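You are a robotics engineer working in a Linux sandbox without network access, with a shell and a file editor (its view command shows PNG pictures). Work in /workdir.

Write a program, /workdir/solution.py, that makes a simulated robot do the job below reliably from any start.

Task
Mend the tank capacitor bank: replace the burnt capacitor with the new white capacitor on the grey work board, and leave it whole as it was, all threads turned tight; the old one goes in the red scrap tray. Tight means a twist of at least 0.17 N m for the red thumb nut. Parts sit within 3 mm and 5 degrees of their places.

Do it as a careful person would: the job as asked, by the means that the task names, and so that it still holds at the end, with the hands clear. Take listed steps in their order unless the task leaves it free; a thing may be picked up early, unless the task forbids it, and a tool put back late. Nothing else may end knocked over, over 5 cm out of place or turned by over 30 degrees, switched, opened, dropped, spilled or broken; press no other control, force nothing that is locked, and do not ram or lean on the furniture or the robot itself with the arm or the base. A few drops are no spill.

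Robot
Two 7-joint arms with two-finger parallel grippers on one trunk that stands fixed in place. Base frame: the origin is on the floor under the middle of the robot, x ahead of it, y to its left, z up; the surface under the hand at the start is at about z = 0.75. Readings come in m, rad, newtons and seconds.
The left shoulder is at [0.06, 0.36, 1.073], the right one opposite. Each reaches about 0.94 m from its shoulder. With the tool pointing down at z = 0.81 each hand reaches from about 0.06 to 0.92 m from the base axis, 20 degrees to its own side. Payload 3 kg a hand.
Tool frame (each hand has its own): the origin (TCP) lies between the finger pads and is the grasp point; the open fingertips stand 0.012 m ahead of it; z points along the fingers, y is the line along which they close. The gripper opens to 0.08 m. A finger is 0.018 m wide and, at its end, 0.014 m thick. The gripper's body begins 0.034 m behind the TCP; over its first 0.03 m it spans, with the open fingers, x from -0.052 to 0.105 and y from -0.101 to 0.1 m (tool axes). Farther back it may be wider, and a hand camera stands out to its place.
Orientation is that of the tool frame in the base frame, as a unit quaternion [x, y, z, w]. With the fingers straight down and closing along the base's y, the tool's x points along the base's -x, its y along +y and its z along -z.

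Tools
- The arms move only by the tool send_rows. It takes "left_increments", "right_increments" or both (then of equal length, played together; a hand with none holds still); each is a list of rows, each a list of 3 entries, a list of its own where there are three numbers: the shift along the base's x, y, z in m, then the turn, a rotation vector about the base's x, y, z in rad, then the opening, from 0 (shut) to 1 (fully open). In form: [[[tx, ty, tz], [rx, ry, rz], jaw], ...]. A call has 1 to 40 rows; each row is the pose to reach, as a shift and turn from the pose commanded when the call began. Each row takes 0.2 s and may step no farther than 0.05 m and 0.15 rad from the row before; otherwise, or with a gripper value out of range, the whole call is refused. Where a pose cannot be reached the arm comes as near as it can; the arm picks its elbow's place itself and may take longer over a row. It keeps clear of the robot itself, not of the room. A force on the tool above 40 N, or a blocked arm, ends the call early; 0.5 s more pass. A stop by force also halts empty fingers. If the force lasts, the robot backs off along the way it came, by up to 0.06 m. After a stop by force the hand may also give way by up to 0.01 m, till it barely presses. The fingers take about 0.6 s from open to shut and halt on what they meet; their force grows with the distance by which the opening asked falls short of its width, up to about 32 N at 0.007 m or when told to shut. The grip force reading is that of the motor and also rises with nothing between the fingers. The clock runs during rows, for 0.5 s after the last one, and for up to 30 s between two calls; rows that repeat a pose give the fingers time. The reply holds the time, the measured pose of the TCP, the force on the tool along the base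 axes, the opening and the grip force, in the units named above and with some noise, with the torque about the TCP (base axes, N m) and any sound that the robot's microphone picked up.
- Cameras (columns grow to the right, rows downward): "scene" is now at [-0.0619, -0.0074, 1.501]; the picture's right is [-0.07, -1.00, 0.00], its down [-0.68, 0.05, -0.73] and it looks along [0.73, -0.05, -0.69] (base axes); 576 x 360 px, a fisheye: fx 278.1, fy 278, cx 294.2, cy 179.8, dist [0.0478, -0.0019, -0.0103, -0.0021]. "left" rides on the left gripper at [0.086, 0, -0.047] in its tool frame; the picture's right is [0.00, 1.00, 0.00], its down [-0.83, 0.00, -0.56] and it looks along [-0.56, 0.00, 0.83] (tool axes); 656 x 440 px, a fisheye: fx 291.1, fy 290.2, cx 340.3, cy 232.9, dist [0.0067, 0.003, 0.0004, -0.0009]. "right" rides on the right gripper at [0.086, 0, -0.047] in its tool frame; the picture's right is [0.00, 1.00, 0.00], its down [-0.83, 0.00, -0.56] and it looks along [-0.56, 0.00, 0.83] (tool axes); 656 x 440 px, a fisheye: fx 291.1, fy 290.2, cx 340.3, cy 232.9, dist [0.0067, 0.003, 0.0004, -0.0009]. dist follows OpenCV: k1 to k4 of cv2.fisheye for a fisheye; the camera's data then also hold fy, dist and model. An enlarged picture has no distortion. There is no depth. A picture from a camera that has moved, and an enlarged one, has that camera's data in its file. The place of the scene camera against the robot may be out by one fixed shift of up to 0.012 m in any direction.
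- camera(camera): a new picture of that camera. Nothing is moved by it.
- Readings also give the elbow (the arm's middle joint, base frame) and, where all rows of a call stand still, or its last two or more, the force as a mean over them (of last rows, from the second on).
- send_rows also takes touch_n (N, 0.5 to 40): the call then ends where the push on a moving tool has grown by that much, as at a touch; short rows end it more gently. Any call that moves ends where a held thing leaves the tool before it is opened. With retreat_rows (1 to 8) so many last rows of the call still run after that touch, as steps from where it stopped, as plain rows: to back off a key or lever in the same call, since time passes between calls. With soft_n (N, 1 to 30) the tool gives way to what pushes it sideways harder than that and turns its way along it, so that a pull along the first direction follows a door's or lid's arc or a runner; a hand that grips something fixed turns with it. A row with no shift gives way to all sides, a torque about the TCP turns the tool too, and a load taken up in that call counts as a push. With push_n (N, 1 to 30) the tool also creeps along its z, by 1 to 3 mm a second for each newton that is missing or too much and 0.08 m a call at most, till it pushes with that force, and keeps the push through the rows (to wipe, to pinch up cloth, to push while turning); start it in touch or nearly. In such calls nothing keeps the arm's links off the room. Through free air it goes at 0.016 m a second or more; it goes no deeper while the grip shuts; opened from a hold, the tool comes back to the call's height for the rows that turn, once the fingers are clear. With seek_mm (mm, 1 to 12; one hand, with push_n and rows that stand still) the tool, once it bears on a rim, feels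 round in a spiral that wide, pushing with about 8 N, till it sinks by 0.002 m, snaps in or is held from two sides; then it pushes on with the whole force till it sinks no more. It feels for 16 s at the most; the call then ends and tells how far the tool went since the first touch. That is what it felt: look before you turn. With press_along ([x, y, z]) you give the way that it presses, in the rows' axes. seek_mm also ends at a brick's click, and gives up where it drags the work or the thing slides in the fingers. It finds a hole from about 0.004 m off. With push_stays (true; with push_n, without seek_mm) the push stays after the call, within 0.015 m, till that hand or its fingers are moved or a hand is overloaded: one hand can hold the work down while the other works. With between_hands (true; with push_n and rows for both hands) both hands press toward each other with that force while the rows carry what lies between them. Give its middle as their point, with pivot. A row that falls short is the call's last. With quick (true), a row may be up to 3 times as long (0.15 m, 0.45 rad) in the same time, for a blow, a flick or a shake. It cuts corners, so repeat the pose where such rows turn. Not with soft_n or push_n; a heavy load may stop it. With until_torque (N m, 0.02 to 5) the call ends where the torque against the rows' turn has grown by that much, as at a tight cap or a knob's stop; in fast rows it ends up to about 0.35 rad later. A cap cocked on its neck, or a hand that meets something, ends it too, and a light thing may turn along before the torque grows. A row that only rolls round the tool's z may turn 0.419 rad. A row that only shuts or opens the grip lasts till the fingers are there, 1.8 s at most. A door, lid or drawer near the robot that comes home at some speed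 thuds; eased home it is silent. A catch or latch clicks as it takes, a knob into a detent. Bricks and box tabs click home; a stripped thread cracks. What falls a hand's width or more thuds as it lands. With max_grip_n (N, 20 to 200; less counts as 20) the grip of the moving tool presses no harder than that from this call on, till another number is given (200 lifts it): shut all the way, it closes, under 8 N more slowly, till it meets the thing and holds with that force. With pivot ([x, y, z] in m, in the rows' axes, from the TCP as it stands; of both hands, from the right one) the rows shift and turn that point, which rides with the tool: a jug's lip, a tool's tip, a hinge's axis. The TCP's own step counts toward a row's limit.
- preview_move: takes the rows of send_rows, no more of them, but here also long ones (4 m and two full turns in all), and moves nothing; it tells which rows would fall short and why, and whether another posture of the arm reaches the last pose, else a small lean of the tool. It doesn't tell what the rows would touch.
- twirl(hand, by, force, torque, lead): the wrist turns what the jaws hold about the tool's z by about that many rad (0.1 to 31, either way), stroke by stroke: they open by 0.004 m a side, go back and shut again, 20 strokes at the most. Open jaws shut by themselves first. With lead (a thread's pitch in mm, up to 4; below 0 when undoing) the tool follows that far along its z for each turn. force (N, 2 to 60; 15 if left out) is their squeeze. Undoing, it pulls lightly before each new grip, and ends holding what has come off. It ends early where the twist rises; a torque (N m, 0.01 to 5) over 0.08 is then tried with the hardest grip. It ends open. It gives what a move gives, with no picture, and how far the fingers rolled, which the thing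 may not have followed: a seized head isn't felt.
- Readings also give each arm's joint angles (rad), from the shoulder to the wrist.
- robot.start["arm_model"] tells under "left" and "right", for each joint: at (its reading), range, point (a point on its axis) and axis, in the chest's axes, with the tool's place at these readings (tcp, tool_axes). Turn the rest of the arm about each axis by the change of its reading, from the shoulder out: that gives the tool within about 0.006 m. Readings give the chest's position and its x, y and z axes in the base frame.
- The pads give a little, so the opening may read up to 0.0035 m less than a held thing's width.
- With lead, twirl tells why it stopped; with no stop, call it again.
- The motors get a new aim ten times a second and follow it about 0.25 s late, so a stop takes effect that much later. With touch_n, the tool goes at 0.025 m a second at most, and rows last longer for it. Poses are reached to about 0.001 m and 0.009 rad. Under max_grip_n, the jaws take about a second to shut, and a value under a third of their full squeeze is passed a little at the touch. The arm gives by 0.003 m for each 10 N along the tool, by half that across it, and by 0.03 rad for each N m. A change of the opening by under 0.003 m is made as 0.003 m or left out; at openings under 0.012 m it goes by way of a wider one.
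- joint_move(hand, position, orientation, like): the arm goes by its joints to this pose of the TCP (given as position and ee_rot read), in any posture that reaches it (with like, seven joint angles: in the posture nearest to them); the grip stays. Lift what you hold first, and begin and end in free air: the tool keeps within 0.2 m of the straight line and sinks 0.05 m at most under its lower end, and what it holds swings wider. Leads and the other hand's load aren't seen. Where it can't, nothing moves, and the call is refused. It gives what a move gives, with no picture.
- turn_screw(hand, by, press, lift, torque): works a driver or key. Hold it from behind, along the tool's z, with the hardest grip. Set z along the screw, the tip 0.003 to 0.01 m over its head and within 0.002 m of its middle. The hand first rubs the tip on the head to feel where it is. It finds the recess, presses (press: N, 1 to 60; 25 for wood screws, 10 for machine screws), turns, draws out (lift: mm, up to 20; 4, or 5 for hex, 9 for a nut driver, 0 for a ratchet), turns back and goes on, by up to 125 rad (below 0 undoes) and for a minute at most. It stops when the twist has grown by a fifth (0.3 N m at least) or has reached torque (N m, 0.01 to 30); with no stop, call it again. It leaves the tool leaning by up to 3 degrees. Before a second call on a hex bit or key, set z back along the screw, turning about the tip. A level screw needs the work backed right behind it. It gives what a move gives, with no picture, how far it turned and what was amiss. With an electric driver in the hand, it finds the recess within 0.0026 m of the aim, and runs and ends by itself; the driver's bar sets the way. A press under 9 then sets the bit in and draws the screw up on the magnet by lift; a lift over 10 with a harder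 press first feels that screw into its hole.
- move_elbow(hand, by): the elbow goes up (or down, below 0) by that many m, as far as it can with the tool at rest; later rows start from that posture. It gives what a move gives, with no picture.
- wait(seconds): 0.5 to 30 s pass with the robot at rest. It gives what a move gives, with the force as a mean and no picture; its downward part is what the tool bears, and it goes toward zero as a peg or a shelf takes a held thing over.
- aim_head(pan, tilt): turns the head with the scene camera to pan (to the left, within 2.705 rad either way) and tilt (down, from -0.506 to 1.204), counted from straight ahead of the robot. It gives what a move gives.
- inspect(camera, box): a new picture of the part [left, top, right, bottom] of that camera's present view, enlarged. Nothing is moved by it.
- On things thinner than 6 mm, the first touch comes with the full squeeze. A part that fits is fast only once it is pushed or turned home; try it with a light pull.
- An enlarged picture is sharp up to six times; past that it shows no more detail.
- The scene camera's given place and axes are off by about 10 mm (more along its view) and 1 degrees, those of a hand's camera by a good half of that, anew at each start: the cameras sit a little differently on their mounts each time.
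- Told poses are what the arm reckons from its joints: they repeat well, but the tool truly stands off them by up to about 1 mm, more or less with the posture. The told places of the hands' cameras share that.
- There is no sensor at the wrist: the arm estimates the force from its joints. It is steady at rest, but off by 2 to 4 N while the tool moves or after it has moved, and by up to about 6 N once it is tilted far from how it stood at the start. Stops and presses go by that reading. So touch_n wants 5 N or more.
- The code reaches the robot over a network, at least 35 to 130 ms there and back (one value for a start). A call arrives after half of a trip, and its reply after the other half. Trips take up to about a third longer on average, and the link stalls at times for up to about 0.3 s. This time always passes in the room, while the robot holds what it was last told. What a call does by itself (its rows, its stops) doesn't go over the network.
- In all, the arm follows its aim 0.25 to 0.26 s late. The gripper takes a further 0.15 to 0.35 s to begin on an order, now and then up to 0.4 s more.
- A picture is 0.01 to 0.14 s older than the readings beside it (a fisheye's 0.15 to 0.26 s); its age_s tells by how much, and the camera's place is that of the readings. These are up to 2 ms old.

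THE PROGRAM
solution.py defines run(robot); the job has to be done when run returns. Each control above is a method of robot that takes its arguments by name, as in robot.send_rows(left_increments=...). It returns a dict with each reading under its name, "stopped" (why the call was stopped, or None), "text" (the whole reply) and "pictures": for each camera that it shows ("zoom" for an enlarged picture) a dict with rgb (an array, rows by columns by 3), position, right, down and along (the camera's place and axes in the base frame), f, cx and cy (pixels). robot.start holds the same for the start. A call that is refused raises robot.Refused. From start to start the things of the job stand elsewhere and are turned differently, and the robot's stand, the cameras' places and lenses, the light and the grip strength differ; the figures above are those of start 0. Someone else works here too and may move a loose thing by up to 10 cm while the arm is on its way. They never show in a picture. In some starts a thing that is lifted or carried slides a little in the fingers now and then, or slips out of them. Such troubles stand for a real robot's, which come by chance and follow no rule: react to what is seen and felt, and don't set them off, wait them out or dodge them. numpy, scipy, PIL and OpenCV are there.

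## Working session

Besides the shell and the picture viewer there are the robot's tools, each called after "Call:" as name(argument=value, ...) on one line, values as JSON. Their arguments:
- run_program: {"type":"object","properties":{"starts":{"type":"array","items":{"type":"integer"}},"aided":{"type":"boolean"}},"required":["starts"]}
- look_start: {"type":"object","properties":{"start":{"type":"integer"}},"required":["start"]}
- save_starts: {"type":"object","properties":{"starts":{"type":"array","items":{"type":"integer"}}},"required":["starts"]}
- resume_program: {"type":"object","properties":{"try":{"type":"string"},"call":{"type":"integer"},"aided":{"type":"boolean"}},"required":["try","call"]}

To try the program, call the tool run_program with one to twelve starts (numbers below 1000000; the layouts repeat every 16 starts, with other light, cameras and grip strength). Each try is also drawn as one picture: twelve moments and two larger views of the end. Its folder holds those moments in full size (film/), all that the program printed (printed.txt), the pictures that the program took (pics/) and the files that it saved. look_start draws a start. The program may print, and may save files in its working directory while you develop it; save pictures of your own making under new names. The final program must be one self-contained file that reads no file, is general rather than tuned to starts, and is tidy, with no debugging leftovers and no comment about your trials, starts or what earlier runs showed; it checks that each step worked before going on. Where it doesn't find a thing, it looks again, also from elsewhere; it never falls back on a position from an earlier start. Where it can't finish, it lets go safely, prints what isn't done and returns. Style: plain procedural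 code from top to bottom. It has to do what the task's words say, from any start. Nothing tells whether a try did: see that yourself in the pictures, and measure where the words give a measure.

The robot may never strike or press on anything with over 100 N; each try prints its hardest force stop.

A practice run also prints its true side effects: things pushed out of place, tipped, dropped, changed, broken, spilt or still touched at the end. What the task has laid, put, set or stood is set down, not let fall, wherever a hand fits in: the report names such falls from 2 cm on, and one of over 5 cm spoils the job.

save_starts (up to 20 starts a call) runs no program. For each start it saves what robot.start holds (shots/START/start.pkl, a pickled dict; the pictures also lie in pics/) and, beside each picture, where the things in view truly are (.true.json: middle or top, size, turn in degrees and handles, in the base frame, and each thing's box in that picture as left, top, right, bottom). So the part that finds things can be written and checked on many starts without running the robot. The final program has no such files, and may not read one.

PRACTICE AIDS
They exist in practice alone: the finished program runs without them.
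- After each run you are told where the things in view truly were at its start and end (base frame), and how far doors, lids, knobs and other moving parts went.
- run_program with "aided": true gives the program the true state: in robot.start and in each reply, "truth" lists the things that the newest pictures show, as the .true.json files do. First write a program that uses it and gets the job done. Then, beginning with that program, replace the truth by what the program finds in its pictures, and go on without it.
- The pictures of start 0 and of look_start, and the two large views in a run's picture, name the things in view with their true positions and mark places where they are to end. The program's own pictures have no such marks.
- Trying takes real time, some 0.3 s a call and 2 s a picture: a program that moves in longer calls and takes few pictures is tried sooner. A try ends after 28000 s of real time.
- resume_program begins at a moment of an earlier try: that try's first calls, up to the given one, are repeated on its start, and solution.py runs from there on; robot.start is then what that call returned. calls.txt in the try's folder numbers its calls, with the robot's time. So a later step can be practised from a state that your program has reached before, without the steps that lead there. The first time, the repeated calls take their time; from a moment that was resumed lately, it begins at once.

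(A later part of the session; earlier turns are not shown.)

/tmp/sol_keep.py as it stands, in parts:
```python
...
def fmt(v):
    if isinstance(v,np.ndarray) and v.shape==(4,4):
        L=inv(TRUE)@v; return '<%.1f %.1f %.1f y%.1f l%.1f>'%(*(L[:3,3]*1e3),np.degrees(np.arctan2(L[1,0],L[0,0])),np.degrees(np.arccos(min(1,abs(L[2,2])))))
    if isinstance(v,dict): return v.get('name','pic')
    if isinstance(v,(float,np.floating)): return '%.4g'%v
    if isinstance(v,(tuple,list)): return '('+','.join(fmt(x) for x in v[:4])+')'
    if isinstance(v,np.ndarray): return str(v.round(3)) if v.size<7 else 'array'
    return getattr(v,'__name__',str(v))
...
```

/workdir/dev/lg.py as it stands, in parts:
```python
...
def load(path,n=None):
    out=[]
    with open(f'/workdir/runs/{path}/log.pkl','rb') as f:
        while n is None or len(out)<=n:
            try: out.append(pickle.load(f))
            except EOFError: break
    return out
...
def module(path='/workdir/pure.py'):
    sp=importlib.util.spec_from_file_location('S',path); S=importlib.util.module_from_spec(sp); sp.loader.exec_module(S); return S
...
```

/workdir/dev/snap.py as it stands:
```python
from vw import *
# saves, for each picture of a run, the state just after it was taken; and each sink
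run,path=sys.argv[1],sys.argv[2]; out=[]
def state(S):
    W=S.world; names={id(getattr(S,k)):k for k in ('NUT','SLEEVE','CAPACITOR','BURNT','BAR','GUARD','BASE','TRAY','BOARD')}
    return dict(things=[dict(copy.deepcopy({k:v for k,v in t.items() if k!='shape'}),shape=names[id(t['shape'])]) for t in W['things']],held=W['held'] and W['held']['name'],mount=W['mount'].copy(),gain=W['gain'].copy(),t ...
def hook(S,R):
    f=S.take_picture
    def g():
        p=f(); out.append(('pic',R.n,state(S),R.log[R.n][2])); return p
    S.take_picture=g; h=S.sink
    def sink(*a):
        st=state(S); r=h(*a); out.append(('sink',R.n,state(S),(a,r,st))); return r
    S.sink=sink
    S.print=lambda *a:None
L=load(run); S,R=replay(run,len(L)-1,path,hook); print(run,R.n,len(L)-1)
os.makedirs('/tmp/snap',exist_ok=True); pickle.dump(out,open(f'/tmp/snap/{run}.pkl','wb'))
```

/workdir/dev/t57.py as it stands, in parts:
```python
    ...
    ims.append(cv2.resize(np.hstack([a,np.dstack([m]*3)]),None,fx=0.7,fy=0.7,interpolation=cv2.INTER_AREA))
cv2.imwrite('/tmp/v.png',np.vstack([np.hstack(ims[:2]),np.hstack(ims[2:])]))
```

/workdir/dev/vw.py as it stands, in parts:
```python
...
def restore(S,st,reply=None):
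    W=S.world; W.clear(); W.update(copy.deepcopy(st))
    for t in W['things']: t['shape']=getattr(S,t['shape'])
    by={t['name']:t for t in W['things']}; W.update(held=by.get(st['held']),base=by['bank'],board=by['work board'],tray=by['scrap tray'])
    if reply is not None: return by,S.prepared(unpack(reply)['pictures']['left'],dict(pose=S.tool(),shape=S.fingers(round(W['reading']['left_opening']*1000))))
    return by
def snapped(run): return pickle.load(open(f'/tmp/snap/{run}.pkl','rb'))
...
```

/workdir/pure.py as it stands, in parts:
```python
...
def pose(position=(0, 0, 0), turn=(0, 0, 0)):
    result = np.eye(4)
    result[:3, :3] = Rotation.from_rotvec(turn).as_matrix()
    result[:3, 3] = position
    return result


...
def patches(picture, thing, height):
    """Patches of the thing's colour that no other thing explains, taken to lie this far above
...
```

```bash
cd /workdir; cat src/f_handle.py src/g_run.py
```

```text
# ---------------------------------------------------------------- handling

def aim(plan, thing, target, gap):
    """Hovers over the planned pose until a fresh look no longer changes the plan."""
    goal = plan(thing, target)
    for _ in range(4):
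        if goal is None:
            break
        travel(above(goal, gap, world["table"] + 0.08 * (not world["held"])))
        world["picture"] = observe()
        previous, goal = goal, plan(thing, target)
        if goal is not None and distance(goal, previous) < 0.004 and norm(turn_between(goal, previous)) < 0.1:
            break
    return goal


def sink(height, overshoot=0.0):
    """Lowers the tool to a touch, or this far past the height; tells how far above that it ends."""
    if feel_along(height - overshoot) and tool()[2, 3] > height + 0.003:
        feel_along(height - overshoot, force=9)
    return tool()[2, 3] - height


def rise_clear():
    travel(above(tool(), 0.03))


def surround(thing, grasp):
    """Lowers the open fingers round the thing."""
    if grasp is None or not is_sure_of(thing):
        raise Astray("it is not where it was")
    travel(above(grasp, 0.03))
    if sink(grasp[2, 3]) > 0.003:
        raise Astray("the fingers met something on their way to it")


def check_grip(thing):
    if abs(world["reading"]["left_opening"] - thing["shape"]["width"] + 0.001) > 0.003:
        raise Astray("the fingers did not close on it")


def lift(thing):
    """Takes up the gripped thing and draws it clear of all that it sits on."""
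    thing["place"], world["held"] = "held", thing
    clear = above(tool(), 0.005)[2, 3]
    if feel_along(clear, force=15) and feel_along(clear, force=20):
        raise Astray("it is stuck")


def pick(thing, target):
    world["opening"] = thing["shape"]["width"] + FINGER_ROOM
    grasp = aim(plan_grasp, thing, target, 0.05)
    entry = None if grasp is None else way_in(thing, grasp, relief(others()))
    surround(thing, entry)
    if entry is not grasp and not follow(path(tool(), grasp, 0.005), touch_n=8):
        raise Astray("the fingers met something on their way to it")
    set_fingers(0)
    check_grip(thing)
    # The pads centre the thing and square it up; in the other directions it stays where it was.
    missed = inv(tool()) @ grasp
    thing["grip"] = (pose(missed[:3, 3] * (1, 0, 1), turn_between(pose(), missed) * (0, 1, 0))
                     @ inv(grasp) @ thing["pose"])
    lift(thing)


def let_go(thing):
    world["held"] = None
    set_fingers(thing["shape"]["width"] + FINGER_ROOM)
    rise_clear()


def line_up(thing, goal):
    """Repeats the approach until the arm's scatter leaves no point of the load far to one side."""
    for _ in range(6):
        travel(goal)
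        if sideways(thing["shape"], thing["pose"], goal @ thing["grip"]) < 0.0005:
            return


def put(thing, target):
    """Sets the held thing down at the target; false, and still holding it, if it does not go there."""
    for offset in SEAT_OFFSETS if is_seat(target) else [(0, 0)] * 3:
        release = aim(plan_release, thing, target, 0.014)
        if release is None:
            return False
        if target == "tray" and not is_sure_of(world["tray"]):
            find(world["tray"])
            continue
        if is_seat(target):
            release = release @ pose((*offset, 0))
            line_up(thing, above(release, 0.004))
        else:
            travel(above(release, 0.004))
        gap = sink(release[2, 3], OVERSHOOT)
        if 0.001 - OVERSHOOT < gap < (0.003 if is_seat(target) else 0.005):
            let_go(thing)
            check_placed(thing, target)
            return True
        feel_along(above(release, 0.005)[2, 3], force=20)
    return False


def check_placed(thing, target):
    """Makes sure by a picture of where the thing has come to rest."""
    if is_seat(target):
        thing["place"], thing["pose"] = target, seat_pose(target)
        height = height_on_stud(thing, observe())
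        stayed = height is not None and abs(height - target[1]) < 0.003
    else:
        upright = lean_of(thing["pose"]) < 0.06
        thing["pose"] = nudged(thing["pose"], turn=np.cross(thing["pose"][:3, 2], UP))
        thing["place"], thing["known"] = "loose", thing["pose"]
        observe()
        stayed = upright and thing["seen"] and not thing["toppled"]
    if not stayed:
        find(thing)


def is_at(thing, target):
    if target == "tray":
        middle = carry(inv(world["tray"]["pose"]) @ thing["pose"], UP * thing["shape"]["top"] / 2)
        return np.abs(middle).max() < 0.036
    return thing["place"] == target if is_seat(target) else not thing["toppled"]


def drag(thing):
    """Presses the shut fingertips on a thing that lies in a tight corner, and draws it out."""
    plan = None if is_seat(thing["place"]) else plan_drag(thing)
    if plan is None:
        raise Unfinished(f"the fingers cannot get round the {thing['name']}")
    touch, shift = plan
    world["opening"] = 0.0
    travel(above(touch, 0.02))
    if abs(sink(touch[2, 3], OVERSHOOT)) < 0.005:
        pressed = nudged(tool(), UP * -0.0015)
        follow([pressed] + path(pressed, nudged(pressed, shift), 0.005), touch_n=20)
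    rise_clear()


def take(thing, target):
    """Takes the thing up, and tells where it can go: the target, or else a free spot on the way."""
    if thing["shape"] is NUT and is_seat(thing["place"]):
        unscrew(thing)
        return target
    for step in (target, "parked"):
        if plan_grasp(thing, step) is not None:
            pick(thing, step)
            return step
    drag(thing)
    raise Astray("it had to be drawn out to where the fingers get round it")


def transfer(thing, target):
    """Moves a part to a seat on the bank, to the tray, or to a free spot ("parked")."""
    for _ in range(10):
        try:
            step = take(thing, target)
            if put(thing, step):
                if step == target and is_at(thing, target):
                    return
            elif put(thing, "parked"):
                find(thing)
            else:
                raise Unfinished(f"there is no place to put the {thing['name']} down")
        except Astray as trouble:
            recover(thing, trouble)
    raise Unfinished(f"the {thing['name']} does not go where it belongs")


def recover(thing, trouble):
    """Lets go, and finds out where the thing is now."""
    print(f"Looking for the {thing['name']} again: {trouble}.")
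    let_go(thing)
    world["robot"].wait(seconds=1.5)
    if not is_seat(thing["place"]) or height_on_stud(thing, observe()) is None:
        find(thing)


# ---------------------------------------------------------------- the nuts

def stroke(nut, angle):
    """Grips the nut and turns it with the wrist: above 0 undoes it, below 0 presses it on."""
    roll(0, -NUT_PRESS * (angle < 0), angle)
    check_grip(nut)
    x, height = nut["place"]
    nut["place"] = (x, float(np.clip(height + angle * LEAD_PER_RAD, NUT_SEAT, NUT_START)))
    nut["pose"] = seat_pose(nut["place"])


def swing_back(nut, end):
    """Opens the fingers and turns them to where the next stroke begins, level with the nut."""
    goal = plan_turn(nut, end)
    roll(NUT["width"] + FINGER_ROOM, goal[2, 3] - tool()[2, 3], hand_angles(goal)[0] - hand_angles(tool())[0])


def unscrew(nut):
    """Turns the nut until it follows a light pull, and lifts it off."""
    world["opening"] = NUT["width"] + FINGER_ROOM
    surround(nut, aim(plan_turn, nut, -1, 0.04))
    for _ in range(24):
        stroke(nut, np.clip((NUT_START - nut["place"][1]) / LEAD_PER_RAD + 0.3, SHORT_STROKE, WRIST_SWEEP))
        if nut["place"][1] > NUT_START - 0.0003:
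            nut["grip"], start = inv(tool()) @ nudged(nut["pose"], centring(nut)), tool()
            send([row(UP * 0.004)] * 3)
            if tool()[2, 3] - start[2, 3] > 0.0025:
                lift(nut)
                return
            send([row(UP * -0.004)])
        swing_back(nut, -1)
    rise_clear()
    raise Unfinished(f"the {nut['name']} does not come off")


def centring(nut):
    return (tool() - nut["pose"])[:3, 3] * (1, 1, 0)


def run_down(nut):
    """Turns the nut down its stud until it is about to bear on the guard."""
    for _ in range(4):
        world["opening"] = NUT["width"] + FINGER_ROOM
        grasp = aim(plan_turn, nut, 1, 0.04)
        height = height_on_stud(nut, world["picture"])
        if height is not None:
            nut["place"] = (nut["place"][0], float(np.clip(height, NUT_SEAT, NUT_START)))
            nut["pose"] = seat_pose(nut["place"])
        strokes = int((nut["place"][1] - NUT_SEAT - 0.0005) / (WRIST_SWEEP * LEAD_PER_RAD))
        if strokes <= 0:
            return
        surround(nut, at_height(grasp, plan_turn(nut, 1)[2, 3]))
        for _ in range(strokes):
            stroke(nut, -WRIST_SWEEP)
            swing_back(nut, 1)
        rise_clear()
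    raise Unfinished(f"the {nut['name']} does not run down its thread")


def tighten(nut):
    """Turns the nut until it no longer gives under the twist asked for."""
    world["opening"] = NUT["width"] + FINGER_ROOM
    surround(nut, aim(plan_turn, nut, 0.3, 0.04))
    for _ in range(8):
        stroke(nut, -SHORT_STROKE)
        swing_back(nut, 0.3)
        reply = world["reading"] = world["robot"].twirl(
            hand="left", by=4.5, force=60, torque=NUT_TORQUE, lead=THREAD_PITCH * 1000)
        rolled = re.search(r"fingers rolled: (\S+)", reply["text"])
        if "stopped:" in reply["text"] and rolled and abs(float(rolled[1])) < 0.15:
            rise_clear()
            return
        swing_back(nut, 0.3)
    rise_clear()
    raise Unfinished(f"the {nut['name']} does not get tight")


def persist(step, nut):
    """Repeats a step on a nut for as long as it goes astray."""
    for _ in range(4):
        try:
            step(nut)
            return
        except Astray as trouble:
            recover(nut, trouble)
            if not is_seat(nut["place"]):
                transfer(nut, nut["seat"])
    raise Unfinished(f"the {nut['name']} cannot be turned")


# ---------------------------------------------------------------- the job

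def bank_in(pictures):
    """A rough pose of the bank, from the long yellow patch of its guard; None if there is none."""
    for picture in pictures:
        for middle, length, yaw in patches(picture, dict(name="", shape=GUARD), GUARD_SEAT + 0.007):
            if 0.14 < length < 0.26:
                rough = pose(np.r_[middle[:2], world["table"] + BOARD_THICKNESS], UP * yaw)
                return rough if rough[:2, 1] @ middle[:2] < 0 else nudged(rough, turn=UP * np.pi)
    return None


def overview():
    """Finds the bank from afar, then from above, and gives the picture from above."""
    pictures = [prepared(picture) for picture in world["robot"].start["pictures"].values()]
    for y in (0.3, 0.05, -0.15, 0.15):
        world["board"]["pose"] = bank_in(pictures)
        if world["board"]["pose"] is not None:
            go_over(carry(world["board"]["pose"], (-0.06, 0.03, 0)), 0.25)
            picture = take_picture()
            rough = world["board"]["pose"] = bank_in([picture])
            if rough is not None:
                set_bank(rough)
                return picture
        travel(hand_pose((0.6, y, 1.1), 0))
        pictures = [take_picture()]
    raise Unfinished("the bank cannot be found")


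def balance_colours(picture):
    """Scales the colours so that the work board comes out a middle grey."""
    points = carry(world["board"]["pose"], list(product(np.linspace(-0.25, 0.25, 40), (0.06, 0.07, 0.08), [0])))
    points = points[unhidden(picture, points, others())]
    world["gain"] = world["gain"] * 0.55 / np.median(sample(picture, picture["image"], points[None])[0], 0)


def survey_bank(guard, nuts):
    """Measures the bank, and how the camera sits on the hand, from several sides."""
    picture = overview()
    balance_colours(picture)
    pictures = [prepared(picture, picture["hand"])]
    for x, aside in ((0, -np.pi / 2), (0.07, 0), (-0.084, np.pi / 2), (-0.084, 0), (None, None)):
        found, share = fit([world["base"], guard, *nuts], pictures, (0.02, 0.02, 0, 0, 0, 0.1),
                           reach=0.016, camera_play=CAMERA_PLAY)
        set_bank(found)
        if x is not None:
            go_over(carry(found, (x, 0, 0)), 0.15, aside)
            pictures.append(take_picture())
    if (share or 0) < SURE:
        raise Unfinished("the bank does not look as expected")
    return pictures


def gauge_height(nut):
    """Touches the top of a nut, and moves the whole model to the height that this shows."""
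    world["opening"] = NUT["width"] / 2
    top = nut["pose"][2, 3] + NUT["top"] + FINGERTIP
    travel(hand_pose(np.r_[nut["pose"][:2, 3], top + 0.03], working_heading()))
    error = sink(top, 0.03)
    rise_clear()
    if abs(error) > 0.025:
        raise Unfinished("the bank does not stand where it seemed to")
    world["table"] += error
    world["mount"][2] -= error
    for thing in others():
        thing["pose"] = nudged(thing["pose"], UP * error)


def darkest(capacitors, pictures):
    """The capacitor whose side looks darkest."""
    levels = []
    for capacitor in capacitors:
        angles, heights = np.meshgrid(np.linspace(0.6, 2.5, 12), np.linspace(0.012, 0.036, 8))
        side = np.c_[0.013 * np.cos(angles.ravel()), 0.013 * np.sin(angles.ravel()), heights.ravel()]
        points = carry(capacitor["pose"], side)
        levels.append(np.median(np.concatenate([
            sample(picture, picture["image"], points[None])[0, unhidden(picture, points, others())].min(1)
            for picture in pictures])))
    if not min(levels) < 0.6 * sorted(levels)[1]:
        raise Unfinished("no capacitor looks burnt")
    return capacitors[np.argmin(levels)]


def spot(thing, pictures):
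    """Finds a loose thing in the pictures at hand, or else by looking round."""
    found, share = max((search(thing, [picture]) for picture in pictures), key=lambda result: result[1])
    if share > SURE:
        thing["pose"] = found
    else:
        find(thing)


def mend(to_do):
    world["board"] = add_thing("work board", BOARD, "fixed")
    world["base"] = add_thing("bank", BASE, "fixed")
    capacitors = [add_thing(f"capacitor {k + 1}", CAPACITOR, (x, CAPACITOR_SEAT)) for k, x in enumerate(CUPS)]
    bar = add_thing("bus bar", BAR, (0, BAR_SEAT))
    sleeves = [add_thing(f"sleeve {k + 1}", SLEEVE, (x, SLEEVE_SEAT)) for k, x in enumerate(STUDS)]
    guard = add_thing("guard", GUARD, (0, GUARD_SEAT))
    nuts = [add_thing(f"nut {k + 1}", NUT, (x, NUT_SEAT)) for k, x in enumerate(STUDS)]
    world["tray"] = add_thing("scrap tray", TRAY)
    new = add_thing("new capacitor", CAPACITOR)

    rest_right_arm()
    pictures = survey_bank(guard, nuts)
    gauge_height(nuts[0])
    for picture in pictures:
        correct_camera(picture)
    board, share = fit([world["board"]], pictures[::2], (0.03, 0.03, 0, 0, 0, 0.1), reach=0.04)
    if not is_seen(share):
        raise Unfinished("the work board cannot be found")
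    world["board"]["pose"] = board
    burnt = darkest(capacitors, pictures)
    burnt.update(name="burnt capacitor", shape=BURNT)
    spot(world["tray"], pictures)
    spot(new, pictures)
    new["seat"] = burnt["seat"]
    for nut in nuts:
        nut["seat"] = (nut["seat"][0], NUT_START)

    stack = [*nuts, guard, *sleeves, bar]
    for part in stack:
        transfer(part, "parked")
    to_do.pop(0)
    transfer(burnt, "tray")
    burnt["place"] = "scrapped"
    to_do.pop(0)
    transfer(new, new["seat"])
    to_do.pop(0)
    for part in reversed(stack):
        transfer(part, part["seat"])
    to_do.pop(0)
    # Both nuts are run down before either is tightened, lest the first one lever the stack.
    for nut in nuts:
        persist(run_down, nut)
    for nut in nuts + nuts[:1]:
        persist(tighten, nut)
    to_do.pop(0)


def withdraw():
    """Sets down whatever is still held, and takes the hand clear of the work."""
    held = world["held"]
    try:
        if held and not put(held, "parked"):
            sink(world["table"])
    except (Unfinished, Astray) as trouble:
        print(f"The {held['name']} may not be where it was meant to rest: {trouble}.")
    world["held"] = None
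    set_fingers(min(world["reading"]["left_opening"] + FINGER_ROOM, FULL_OPENING))
    feel_along(max(tool()[2, 3], world["table"] + 0.15), force=20)
    follow(drawn_in(path(tool(), at_height(tool(), max(tool()[2, 3], world["table"] + 0.25)), 0.035)))


def run(robot):
    world.clear()
    world.update(robot=robot, reading=robot.start, things=[], held=None, opening=0.04,
                 table=TABLE_HEIGHT, mount=np.zeros(6), gain=np.full(3, 1 / 255))
    to_do = ["taking the bank apart", "putting the burnt capacitor in the tray",
             "fitting the new capacitor", "putting the bank together", "tightening the nuts"]
    try:
        mend(to_do)
        print("The bank is mended.")
    except (Unfinished, Astray, robot.Refused) as trouble:
        print(f"Stopped: {trouble}. Not done: {', '.join(to_do)}.")
    withdraw()
```

```bash
cd /workdir; cat dev/snapall.sh; cat dev/rec.py; cat dev/tracer.py; cat dev/dropper.py; cat dev/vw.py; cat dev/lg.py
```

```text
#!/bin/bash
# snapall.sh 017
export OMP_NUM_THREADS=1 OPENBLAS_NUM_THREADS=1
ls /workdir/runs | grep "^$1_" | xargs -P2 -I{} python3 /workdir/dev/snap.py {} /workdir/dev/v$1.py
import pickle as _pk, time as _tm, traceback as _tb
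class _G:
    def __getattr__(s,n):
        if n in globals(): return globals()[n]
        raise AttributeError(n)
    def __setattr__(s,n,v): globals()[n]=v
def _pack(r):
    r=dict(r); r['pictures']={k:dict(p,rgb=cv2.imencode('.png',np.ascontiguousarray(p['rgb']))[1]) for k,p in (r.get('pictures') or {}).items()}; return r
class _Rec:
    def __init__(s,robot):
        s.robot=robot; s.start=robot.start; s.Refused=robot.Refused; s.f=open('log.pkl','wb'); _pk.dump(('start',{},_pack(robot.start)),s.f); s.n=0
    def __getattr__(s,name):
        f=getattr(s.robot,name)
        def g(**k):
            s.n+=1
            try: r=f(**k)
            except s.Refused as e:
                _pk.dump((name,k,dict(refused=str(e))),s.f); s.f.flush(); raise
            _pk.dump((name,k,_pack(r)),s.f); s.f.flush(); return r
        return g
_run=run
def run(robot):
    R=_Rec(robot); f=open('trace.txt','w')
    attach(_G(),2,f,lambda:R.n)
    try: _run(R)
    except Exception: print(_tb.format_exc()[-900:])
    print('t',world['reading']['t'],'cpu',round(_tm.process_time()))
import numpy as np
from numpy.linalg import inv
TRUE=np.eye(4); TRUE[:2,:2]=np.sqrt(.5)*np.array([[1,-1],[1,1]]); TRUE[:3,3]=(0.7636,0.0567,0.756)
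def fmt(v):
    if isinstance(v,np.ndarray) and v.shape==(4,4):
        L=inv(TRUE)@v; return '<%.1f %.1f %.1f y%.1f l%.1f>'%(*(L[:3,3]*1e3),np.degrees(np.arctan2(L[1,0],L[0,0])),np.degrees(np.arccos(min(1,abs(L[2,2])))))
    if isinstance(v,dict): return v.get('name','pic')
    if isinstance(v,(float,np.floating)): return '%.4g'%v
    if isinstance(v,(tuple,list)): return '('+','.join(fmt(x) for x in v[:4])+')'
    if isinstance(v,np.ndarray): return str(v.round(3)) if v.size<7 else 'array'
    return getattr(v,'__name__',str(v))
def attach(S,level=1,file=None,count=lambda:''):
    W=S.world; st=dict(share=None)
    def out(*a): print('%6.1f'%W['reading']['t'],count(),*a,flush=True,file=file)
    def wrap(name,before=False,extra=None,when=None):
        if not hasattr(S,name): return
        f=getattr(S,name)
        def g(*a,**k):
            if before: out('>',name,*[fmt(x) for x in a])
            r=f(*a,**k)
            if not before and (when is None or when(r,a)): out('  ',name,*[fmt(x) for x in a if not (isinstance(x,dict) and 'rgb' in x)],'=',fmt(r),extra(*a) if extra else '')
            return r
        g.__name__=name; setattr(S,name,g)
    f=S.fit
    def fit(*a,**k):
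        r=f(*a,**k); st['share']=r[1]; st['fit']=r[0]; return r
    S.fit=fit
    for n in ('transfer','find','refind_bank','run_down','tighten','withdraw'): wrap(n,True)
    wrap('survey_bank',extra=lambda *a:'%s mount %s share %s gain %s'%(fmt(W['base']['pose']),(W['mount']*1e3).round(1),fmt(st['share']),(W['gain']*255).round(2)))
    wrap('gauge_height',extra=lambda *a:'table %.4f'%W['table']); wrap('bank_in'); wrap('darkest')
    wrap('spot',extra=lambda t,p:fmt(t['pose'])+' board '+fmt(W['board']['pose']))
    wrap('examine',extra=lambda t,g:fmt(t['pose'])+' '+fmt(t['place'])); wrap('search',when=lambda r,a:r[0] is not None)
    wrap('height_on_stud')
    wrap('sink',when=lambda r,a:len(a)>1 or r>0.002,extra=lambda *a:'F%s'%W['reading']['left_wrist_force'])
    wrap('track_bank',extra=lambda p:fmt(st['fit'])+' '+fmt(st['share']),when=lambda r,a:level>1 or (st['share'] or 0)<0.75)
    wrap('track',extra=lambda t,p:fmt(t['pose'])+' '+fmt(st['share']),when=lambda r,a:level>2 or (st['share'] is not None and st['share']<0.6))
    if level>1:
        wrap('track_load',extra=lambda p:'grip %s'%(W['held']['grip'][:3,3]*1e3).round(1)); wrap('aim')
        wrap('lift',extra=lambda t:'grip %s'%(t['grip'][:3,3]*1e3).round(1))
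_rng=np.random.default_rng(); _lift=lift; _send=send; _due={}
def lift(thing):
    _lift(thing)
    _due.clear()
    if not thing['toppled'] and _rng.random()<dict(nut=.25,sleeve=.08,burnt=.35,new=.45,guard=.15,bus=.1)[thing['name'].split()[0]]: _due.update(rows=int(_rng.integers(1,11)))
_done={}
def send(rows,**options):
    if _due and world['held'] and not options:
        k=_due['rows']
        if k>len(rows): _due['rows']-=len(rows)
        else:
            _due.clear(); h=world['held']; o=(h['shape']['width']+0.008)/FULL_OPENING
            k=max(k-1,0); rows=[[r[0],r[1],r[2] if i<k else o] for i,r in enumerate(rows[:k+2])]
            world['reading']=world['robot'].send_rows(left_increments=rows)
            print('DROP',h['name'],'t',world['reading']['t'])
            return _send([row(UP*0.0)])
    return _send(rows,**options)
from lg import *
import copy
def replay(run,stop,path='/workdir/pure.py',hook=None):
    """replays a run with a given program up to a call; returns module and the robot"""
    S=module(path); R=Replay(load(run,stop),stop)
    if hook: hook(S,R)
    try: S.run(R)
    except End as e:
        if str(e)!='end': print('replay ended:',e)
    return S,R
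def draw(S,pic,things,zoom=2,box=None,raw=False):
    im=np.clip(pic['image']*255*1.3,0,255).astype(np.uint8)[...,::-1].copy(); im=cv2.resize(im,None,fx=zoom,fy=zoom,interpolation=cv2.INTER_CUBIC)
    for t in things:
        for solid in t['shape']['marks']:
            P,O=S.outline(solid,t['pose'],pic['eye']); free=S.unhidden(pic,P+0.0007*O,S.others(t)+[t])
            if not free.any(): continue
            P,O=P[free],O[free]; f=S.edge_offsets(pic,P,O,solid['colour'],0.0015)
            for p,ok in zip(S.project(pic,P),np.abs(f)<0.0015): cv2.circle(im,tuple(np.rint((p+0.5)*zoom-0.5).astype(int)),1,(0,255,0) if ok else (255,0,255),-1)
    if box: im=im[box[1]*zoom:box[3]*zoom,box[0]*zoom:box[2]*zoom]
    return im
def snaps(run,calls,path):
    """world states right after the pictures of these calls"""
    out={}
    def hook(S,R):
        f=S.take_picture
        def g():
            p=f()
            if R.n in calls: W=S.world; out[R.n]=(p,copy.deepcopy({k:v for k,v in W.items() if k not in('robot','picture')},{id(t['shape']):t['shape'] for t in W['things']}))
            return p
        S.take_picture=g
    S,R=replay(run,max(calls),path,hook); return S,out
def restore(S,st,reply=None):
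    W=S.world; W.clear(); W.update(copy.deepcopy(st))
    for t in W['things']: t['shape']=getattr(S,t['shape'])
    by={t['name']:t for t in W['things']}; W.update(held=by.get(st['held']),base=by['bank'],board=by['work board'],tray=by['scrap tray'])
    if reply is not None: return by,S.prepared(unpack(reply)['pictures']['left'],dict(pose=S.tool(),shape=S.fingers(round(W['reading']['left_opening']*1000))))
    return by
def snapped(run): return pickle.load(open(f'/tmp/snap/{run}.pkl','rb'))
import glob
def allruns(): return sorted(os.path.basename(f)[:-4] for f in glob.glob('/tmp/snap/*.pkl'))
import pickle,cv2,numpy as np,importlib.util,sys,os
def load(path,n=None):
    out=[]
    with open(f'/workdir/runs/{path}/log.pkl','rb') as f:
        while n is None or len(out)<=n:
            try: out.append(pickle.load(f))
            except EOFError: break
    return out
def unpack(r):
    r=dict(r); r['pictures']={k:dict(p,rgb=cv2.imdecode(p['rgb'],1)) for k,p in (r.get('pictures') or {}).items()}; return r
def module(path='/workdir/pure.py'):
    sp=importlib.util.spec_from_file_location('S',path); S=importlib.util.module_from_spec(sp); sp.loader.exec_module(S); return S
class End(Exception): pass
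class Replay:
    """gives the recorded replies in order, whatever is asked (of the same kind)"""
    class Refused(Exception): pass
    def __init__(s,log,stop=None): s.log=log; s.n=0; s.start=unpack(log[0][2]); s.stop=stop or len(log)-1
    def __getattr__(s,name):
        def g(**k):
            if s.n>=s.stop: raise End('end')
            if s.log[s.n+1][0]!=name: raise End('call %d is %s, asked %s'%(s.n+1,s.log[s.n+1][0],name))
            s.n+=1; return unpack(s.log[s.n][2])
        return g
sys.path.insert(0,'/workdir/dev')
from tracer import fmt,TRUE,attach
```

```bash
cd /workdir; time dev/snapall.sh 021 2>&1 | tail -15
```

```text
021_start1 415 415
021_start0 473 473
021_start11 215 215
021_start13 52 52
021_start10 435 435
021_start14 209 209
021_start4 347 347
021_start15 379 379
021_start5 177 177
021_start7 383 383
021_start9 58 58
021_start6 203 203
real	4m14.963s
user	7m55.393s
sys	0m13.592s
```

```bash
cd /workdir; for s in 11 15; do echo == $s; cat runs/021_start$s/printed.txt | cut -c1-200| tail -12; grep -v "track_bank" runs/021_start$s/trace.txt | tail -32 | cut -c1-190; done
```

```text
== 11
DROP bus bar t 256.5
Looking for the bus bar again: it slipped out of the fingers.
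DROP new capacitor t 331.8
Looking for the new capacitor again: it slipped out of the fingers.
Stopped: the new capacitor cannot be found. Not done: fitting the new capacitor, putting the bank together, tightening the nuts.
t 446.3 cpu 56
 314.8 148    track_load = None grip [-0.8 -0.  42.1]
 314.8 148    aim plan_release burnt capacitor tray 0.014 = <-256.3 35.6 45.5 y89.9 l0.1> 
 317.5 150    sink 0.8015 0.008 = -0.0004622 F[0.7, -0.5, -0.2]
 319.6 153 > transfer new capacitor (-0.018,0.014)
 322.9 155    search bus bar (pic) = (<-2.0 116.0 -6.6 y4.1 l0.0>,0.6377) 
 322.9 155    track bus bar = True <-1.1 120.8 -6.6 y-0.0 l0.0> 0.5639
 322.9 155    aim plan_grasp new capacitor (-0.018,0.014) 0.05 = <1.8 81.2 41.4 y89.9 l0.0> 
 329.3 159    lift new capacitor = None grip [ 0.2  0.  42.3]
 335.4 164 > find new capacitor
 339.2 166    search new capacitor (pic) = (<-5.3 60.3 -0.6 y-82.3 l0.0>,0.5345) 
 345.9 170    examine new capacitor <-5.3 60.3 -0.6 y-82.3 l0.0> = False None loose
 348.4 172    search new capacitor (pic) = (<-6.0 60.5 -0.6 y-71.8 l0.0>,0.8596) 
 358.1 176    examine new capacitor <-6.0 60.5 -0.6 y-71.8 l0.0> = False None loose
 362.4 178    search new capacitor (pic) = (<-5.5 60.2 -0.6 y-76.9 l0.0>,0.7476) 
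 369.7 182    examine new capacitor <-5.5 60.2 -0.6 y-76.9 l0.0> = False None loose
 374.0 184    search new capacitor (pic) = (<-5.3 59.7 -0.6 y-71.6 l0.0>,0.8255) 
 381.7 188    search new capacitor (pic,pic) 0.06 = (<-8.8 98.6 12.5 y4.8 l90.0>,0.03587) 
 381.7 188    search new capacitor (pic,pic) 0.06 = (<17.7 93.3 37.4 y-28.4 l76.0>,0.1139) 
 381.7 188    examine new capacitor <-5.3 59.7 -0.6 y-71.6 l0.0> = False None loose
 388.2 190    search new capacitor (pic) = (<-5.6 60.2 -0.6 y-66.6 l0.0>,0.8421) 
 395.5 194    search new capacitor (pic,pic) 0.06 = (<-17.7 97.3 12.5 y19.3 l90.0>,0.06477) 
 395.5 194    search new capacitor (pic,pic) 0.06 = (<-18.2 94.6 12.6 y26.6 l71.0>,0.1531) 
 395.5 194    examine new capacitor <-5.6 60.2 -0.6 y-66.6 l0.0> = False None loose
 401.0 196    search new capacitor (pic) = (<-5.4 60.8 -0.6 y-71.9 l0.0>,0.8561) 
 412.2 200    examine new capacitor <-5.4 60.8 -0.6 y-71.9 l0.0> = False None loose
 415.4 202    search new capacitor (pic) = (<-5.2 60.2 -0.6 y-73.4 l0.0>,0.8494) 
 425.5 206    examine new capacitor <-5.2 60.2 -0.6 y-73.4 l0.0> = False None loose
 428.8 208    search new capacitor (pic) = (<-6.2 60.7 -0.6 y-69.7 l0.0>,0.8144) 
 439.6 212    search new capacitor (pic,pic) 0.06 = (<-6.1 98.9 12.5 y1.3 l90.0>,0.04637) 
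 439.6 212    search new capacitor (pic,pic) 0.06 = (<-10.8 93.6 48.6 y4.7 l61.8>,0.171) 
 439.6 212    examine new capacitor <-6.2 60.7 -0.6 y-69.7 l0.0> = False None loose
 439.6 212 > withdraw
== 15
DROP burnt capacitor t 282.3
Looking for the burnt capacitor again: it slipped out of the fingers.
DROP new capacitor t 358.9
Looking for the new capacitor again: it slipped out of the fingers.
Looking for the new capacitor again: it had to be drawn out to where the fingers get round it.
Looking for the new capacitor again: it had to be drawn out to where the fingers get round it.
Stopped: the new capacitor cannot be found. Not done: fitting the new capacitor, putting the bank together, tightening the nuts.
t 664.5 cpu 82
 568.1 336    track scrap tray = True <-261.5 47.3 0.1 y47.7 l0.0> 0.5429
 568.1 336    search new capacitor (pic) = (<-191.4 137.4 -5.9 y-3.6 l0.0>,0.8039) 
 568.1 336 > find new capacitor
 570.8 338    track scrap tray = False <-261.5 47.3 0.1 y47.7 l0.0> 0.1963
 570.8 338    search new capacitor (pic) = (<-183.5 172.7 3.5 y-12.4 l45.8>,0.4746) 
 576.7 340    track scrap tray = False <-261.5 47.3 0.1 y47.7 l0.0> 0.139
 576.7 340    search new capacitor (pic) = (<-191.8 138.3 -5.9 y-4.5 l0.0>,0.8667) 
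 582.5 342    track scrap tray = False <-261.5 47.3 0.1 y47.7 l0.0> 0.1735
 586.4 344    track scrap tray = False <-261.5 47.3 0.1 y47.7 l0.0> 0.1164
 586.4 344    examine new capacitor <-191.8 138.3 -5.9 y-4.5 l0.0> = False None loose
 590.8 346    search new capacitor (pic) = (<-191.2 137.8 -5.9 y-0.9 l0.0>,0.8578) 
 594.5 348    track scrap tray = False <-261.5 47.3 0.1 y47.7 l0.0> 0.1598
 598.4 350    track scrap tray = False <-261.5 47.3 0.1 y47.7 l0.0> 0.1228
 598.4 350    examine new capacitor <-191.2 137.8 -5.9 y-0.9 l0.0> = False None loose
 602.8 352    track scrap tray = False <-261.5 47.3 0.1 y47.7 l0.0> 0.1241
 602.8 352    search new capacitor (pic) = (<-191.0 137.6 -5.9 y-0.8 l0.0>,0.9111) 
 606.1 354    track scrap tray = False <-261.5 47.3 0.1 y47.7 l0.0> 0.1551
 610.0 356    track scrap tray = False <-261.5 47.3 0.1 y47.7 l0.0> 0.1138
 610.0 356    examine new capacitor <-191.0 137.6 -5.9 y-0.8 l0.0> = False None loose
 620.0 360    search new capacitor (pic) = (<-191.8 138.9 -5.9 y-2.4 l0.0>,0.779) 
 627.6 362    track scrap tray = False <-261.5 47.3 0.1 y47.7 l0.0> 0.1598
 631.5 364    track scrap tray = False <-261.5 47.3 0.1 y47.7 l0.0> 0.1174
 631.5 364    examine new capacitor <-191.8 138.9 -5.9 y-2.4 l0.0> = False None loose
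 634.8 366    search new capacitor (pic) = (<-191.1 138.8 -5.9 y-0.5 l0.0>,0.83) 
 641.2 368    track scrap tray = False <-261.5 47.3 0.1 y47.7 l0.0> 0.1612
 645.1 370    track scrap tray = False <-261.5 47.3 0.1 y47.7 l0.0> 0.1283
 645.1 370    examine new capacitor <-191.1 138.8 -5.9 y-0.5 l0.0> = False None loose
 648.9 372    search new capacitor (pic) = (<-193.1 138.7 -5.9 y1.9 l0.0>,0.8642) 
 656.0 374    track scrap tray = False <-261.5 47.3 0.1 y47.7 l0.0> 0.1827
 659.9 376    track scrap tray = False <-261.5 47.3 0.1 y47.7 l0.0> 0.1283
 659.9 376    examine new capacitor <-193.1 138.7 -5.9 y1.9 l0.0> = False None loose
 659.9 376 > withdraw
```

```bash
cd /workdir; cat > dev/t64.py <<'EOF'
from vw import *
import sys
S=module('/workdir/pure.py')
ims=[]
for run,calls in (('021_start11',(168,170,172)),('021_start15',(342,344,340))):
    sn=snapped(run); log=load(run,max(calls))
    print(type(sn), list(sn)[:3] if isinstance(sn,dict) else len(sn))
    row=[]
    for c in calls:
        by,pic=restore(S,sn[c],log[c][2])
        im=np.clip(pic['image']*255*1.3,0,255).astype(np.uint8)[...,::-1].copy()
        row.append(im)
        t=by['new capacitor']
        for h in (0.045,):
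            print(run,c,[(fmt(S.pose(m)),round(l,3)) for m,l,y in S.patches(pic,t,h)])
    ims.append(np.hstack(row))
cv2.imwrite('/tmp/v.png',np.vstack(ims))
EOF
cd dev; python3 t64.py
```

```text
<class 'list'> 73Traceback (most recent call last):
  File "/workdir/dev/t64.py", line 10, in <module>
    by,pic=restore(S,sn[c],log[c][2])
                     ~~^^^
IndexError: list index out of range
```

View /tmp/v.png

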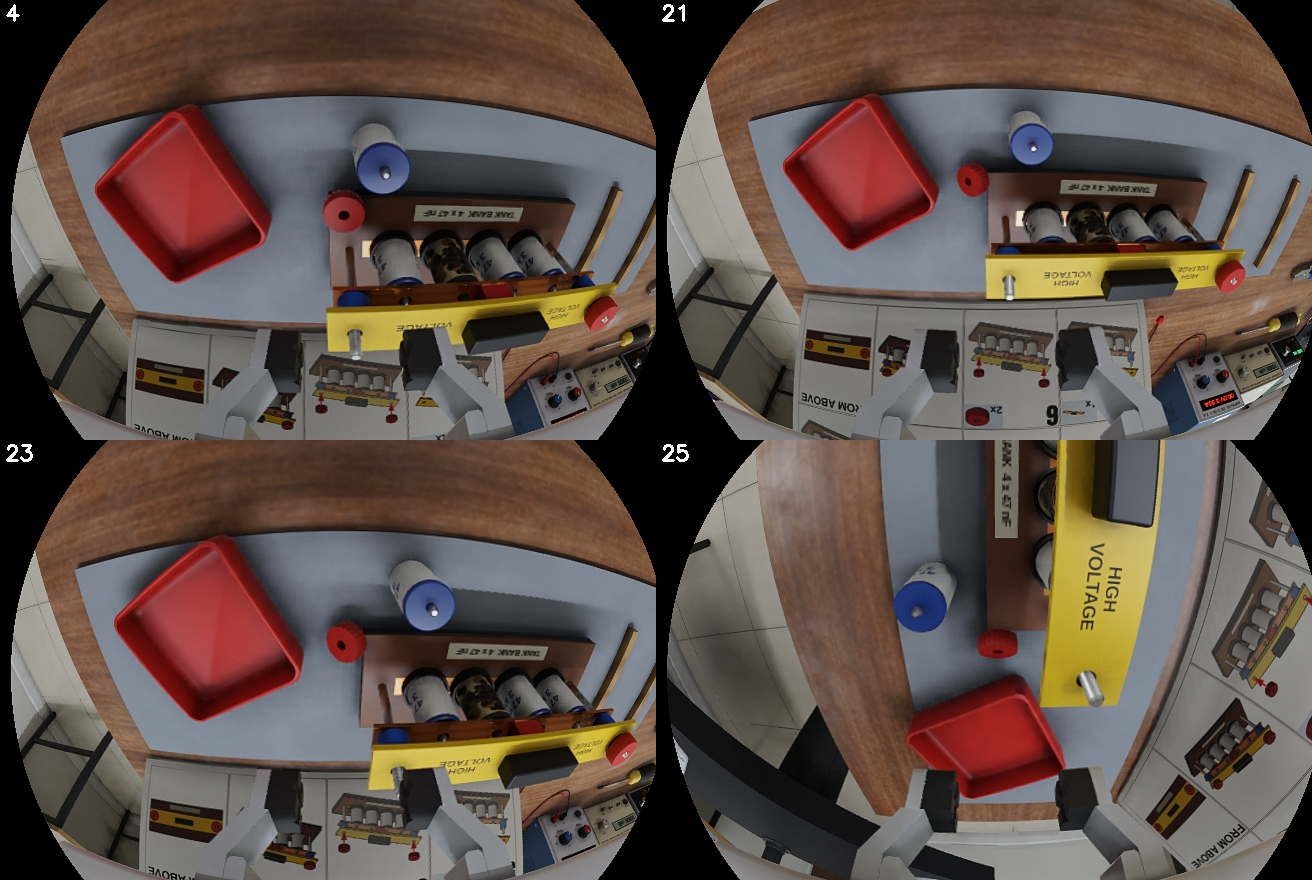

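```bash
cd /workdir; cat dev/snap.py; cat dev/t50.py | head -30
```

```text
from vw import *
# saves, for each picture of a run, the state just after it was taken; and each sink
run,path=sys.argv[1],sys.argv[2]; out=[]
def state(S):
    W=S.world; names={id(getattr(S,k)):k for k in ('NUT','SLEEVE','CAPACITOR','BURNT','BAR','GUARD','BASE','TRAY','BOARD')}
    return dict(things=[dict(copy.deepcopy({k:v for k,v in t.items() if k!='shape'}),shape=names[id(t['shape'])]) for t in W['things']],held=W['held'] and W['held']['name'],mount=W['mount'].copy(),gain=W['gain'].copy(),table=W['table'],reading={k:v for k,v in W['reading'].items() if k!='pictures'},opening=W['opening'])
def hook(S,R):
    f=S.take_picture
    def g():
        p=f(); out.append(('pic',R.n,state(S),R.log[R.n][2])); return p
    S.take_picture=g; h=S.sink
    def sink(*a):
        st=state(S); r=h(*a); out.append(('sink',R.n,state(S),(a,r,st))); return r
    S.sink=sink
    S.print=lambda *a:None
L=load(run); S,R=replay(run,len(L)-1,path,hook); print(run,R.n,len(L)-1)
os.makedirs('/tmp/snap',exist_ok=True); pickle.dump(out,open(f'/tmp/snap/{run}.pkl','wb'))
"""offline test of search on the pictures of recorded find episodes: t50.py [part] [run prefix]"""
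from vw import *
import re,time
S=module(); inv=np.linalg.inv; norm=np.linalg.norm
KEY={'guard':'guard','nut':'nut','sleeve':'sleeve','bus':'bus bar','new':'white cap','burnt':'burnt'}
CEN={'guard':.0095,'nut':.0065,'sleeve':.009,'bus':.0085,'new':.0265,'burnt':.0265}
def truth(x,key,by,name):
    T=x['truth']; T=T['things'] if isinstance(T,dict) else T
    c=[t for t in T if KEY[key] in t['name']]
    oth=[S.carry(o['pose'],(0,0,CEN[key])) for o in by.values() if o['name']!=name and o['pose'] is not None and o['shape'] is by[name]['shape']]
    c=[t for t in c if all(norm(o-t['centre'])>0.012 for o in oth)]
    return c[0] if c else None
def desc(T,sh,t,key):
    if T is None: return '-'
    e=(S.carry(T,(0,0,CEN[key]))-t['centre'])*1e3; l=np.degrees(S.lean_of(T)); bad=norm(e)>5 or abs(l-(t.get('tilt') or 0))>20
    return '%s%.0fmm l%.0f %.2f'%('!!' if bad else '',norm(e),l,sh)
def episodes(part='',pre=''):
    for run in allruns():
        if not run.startswith(pre): continue
        tr=open(f'/workdir/runs/{run}/trace.txt').read(); ms=list(re.finditer(r' (\d+) > find (.*)',tr))
        if not ms: continue
        ev=snapped(run)
        for m in ms:
            name=m[2].strip(); key=name.split()[0]
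            if key not in KEY or not name.startswith(part): continue
            pics=[]
            for kind,i,st,x in ev:
                if i<=int(m[1]): continue
                if kind!='pic' or {t['name']:t for t in st['things']}[name]['pose'] is not None: break
                pics.append((i,st,x))
```

```bash
cd /workdir; cat >> dev/vw.py <<'EOF'
def at(S,run,c):
    for kind,i,st,x in snapped(run):
        if kind=='pic' and i==c:
            by,pic=restore(S,st,x); return by,pic,x
def plain(pic): return np.clip(pic['image']*255*1.3,0,255).astype(np.uint8)[...,::-1].copy()
EOF
cat > dev/t64.py <<'EOF'
from vw import *
import sys
S=module('/workdir/pure.py')
ims=[]
for run,calls in (('021_start11',(168,170,172)),('021_start15',(342,344,340))):
    row=[]
    for c in calls:
        by,pic,x=at(S,run,c)
        row.append(plain(pic))
        t=by['new capacitor']
        for h in (0.045,):
            print(run,c,[(fmt(S.pose(m)),round(l,3)) for m,l,y in S.patches(pic,t,h)])
    ims.append(np.hstack(row))
cv2.imwrite('/tmp/v.png',np.vstack(ims))
EOF
cd dev; python3 t64.py
```

```text
021_start11 168 []
021_start11 170 [('<-5.5 60.1 44.4 y-45.0 l0.0>', np.float64(0.027))]
021_start11 172 [('<-5.6 60.7 44.4 y-45.0 l0.0>', np.float64(0.027))]
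021_start15 342 []
021_start15 344 [('<-191.4 138.5 39.1 y-45.0 l0.0>', np.float64(0.025))]
021_start15 340 [('<-191.7 138.4 39.1 y-45.0 l0.0>', np.float64(0.024))]
```

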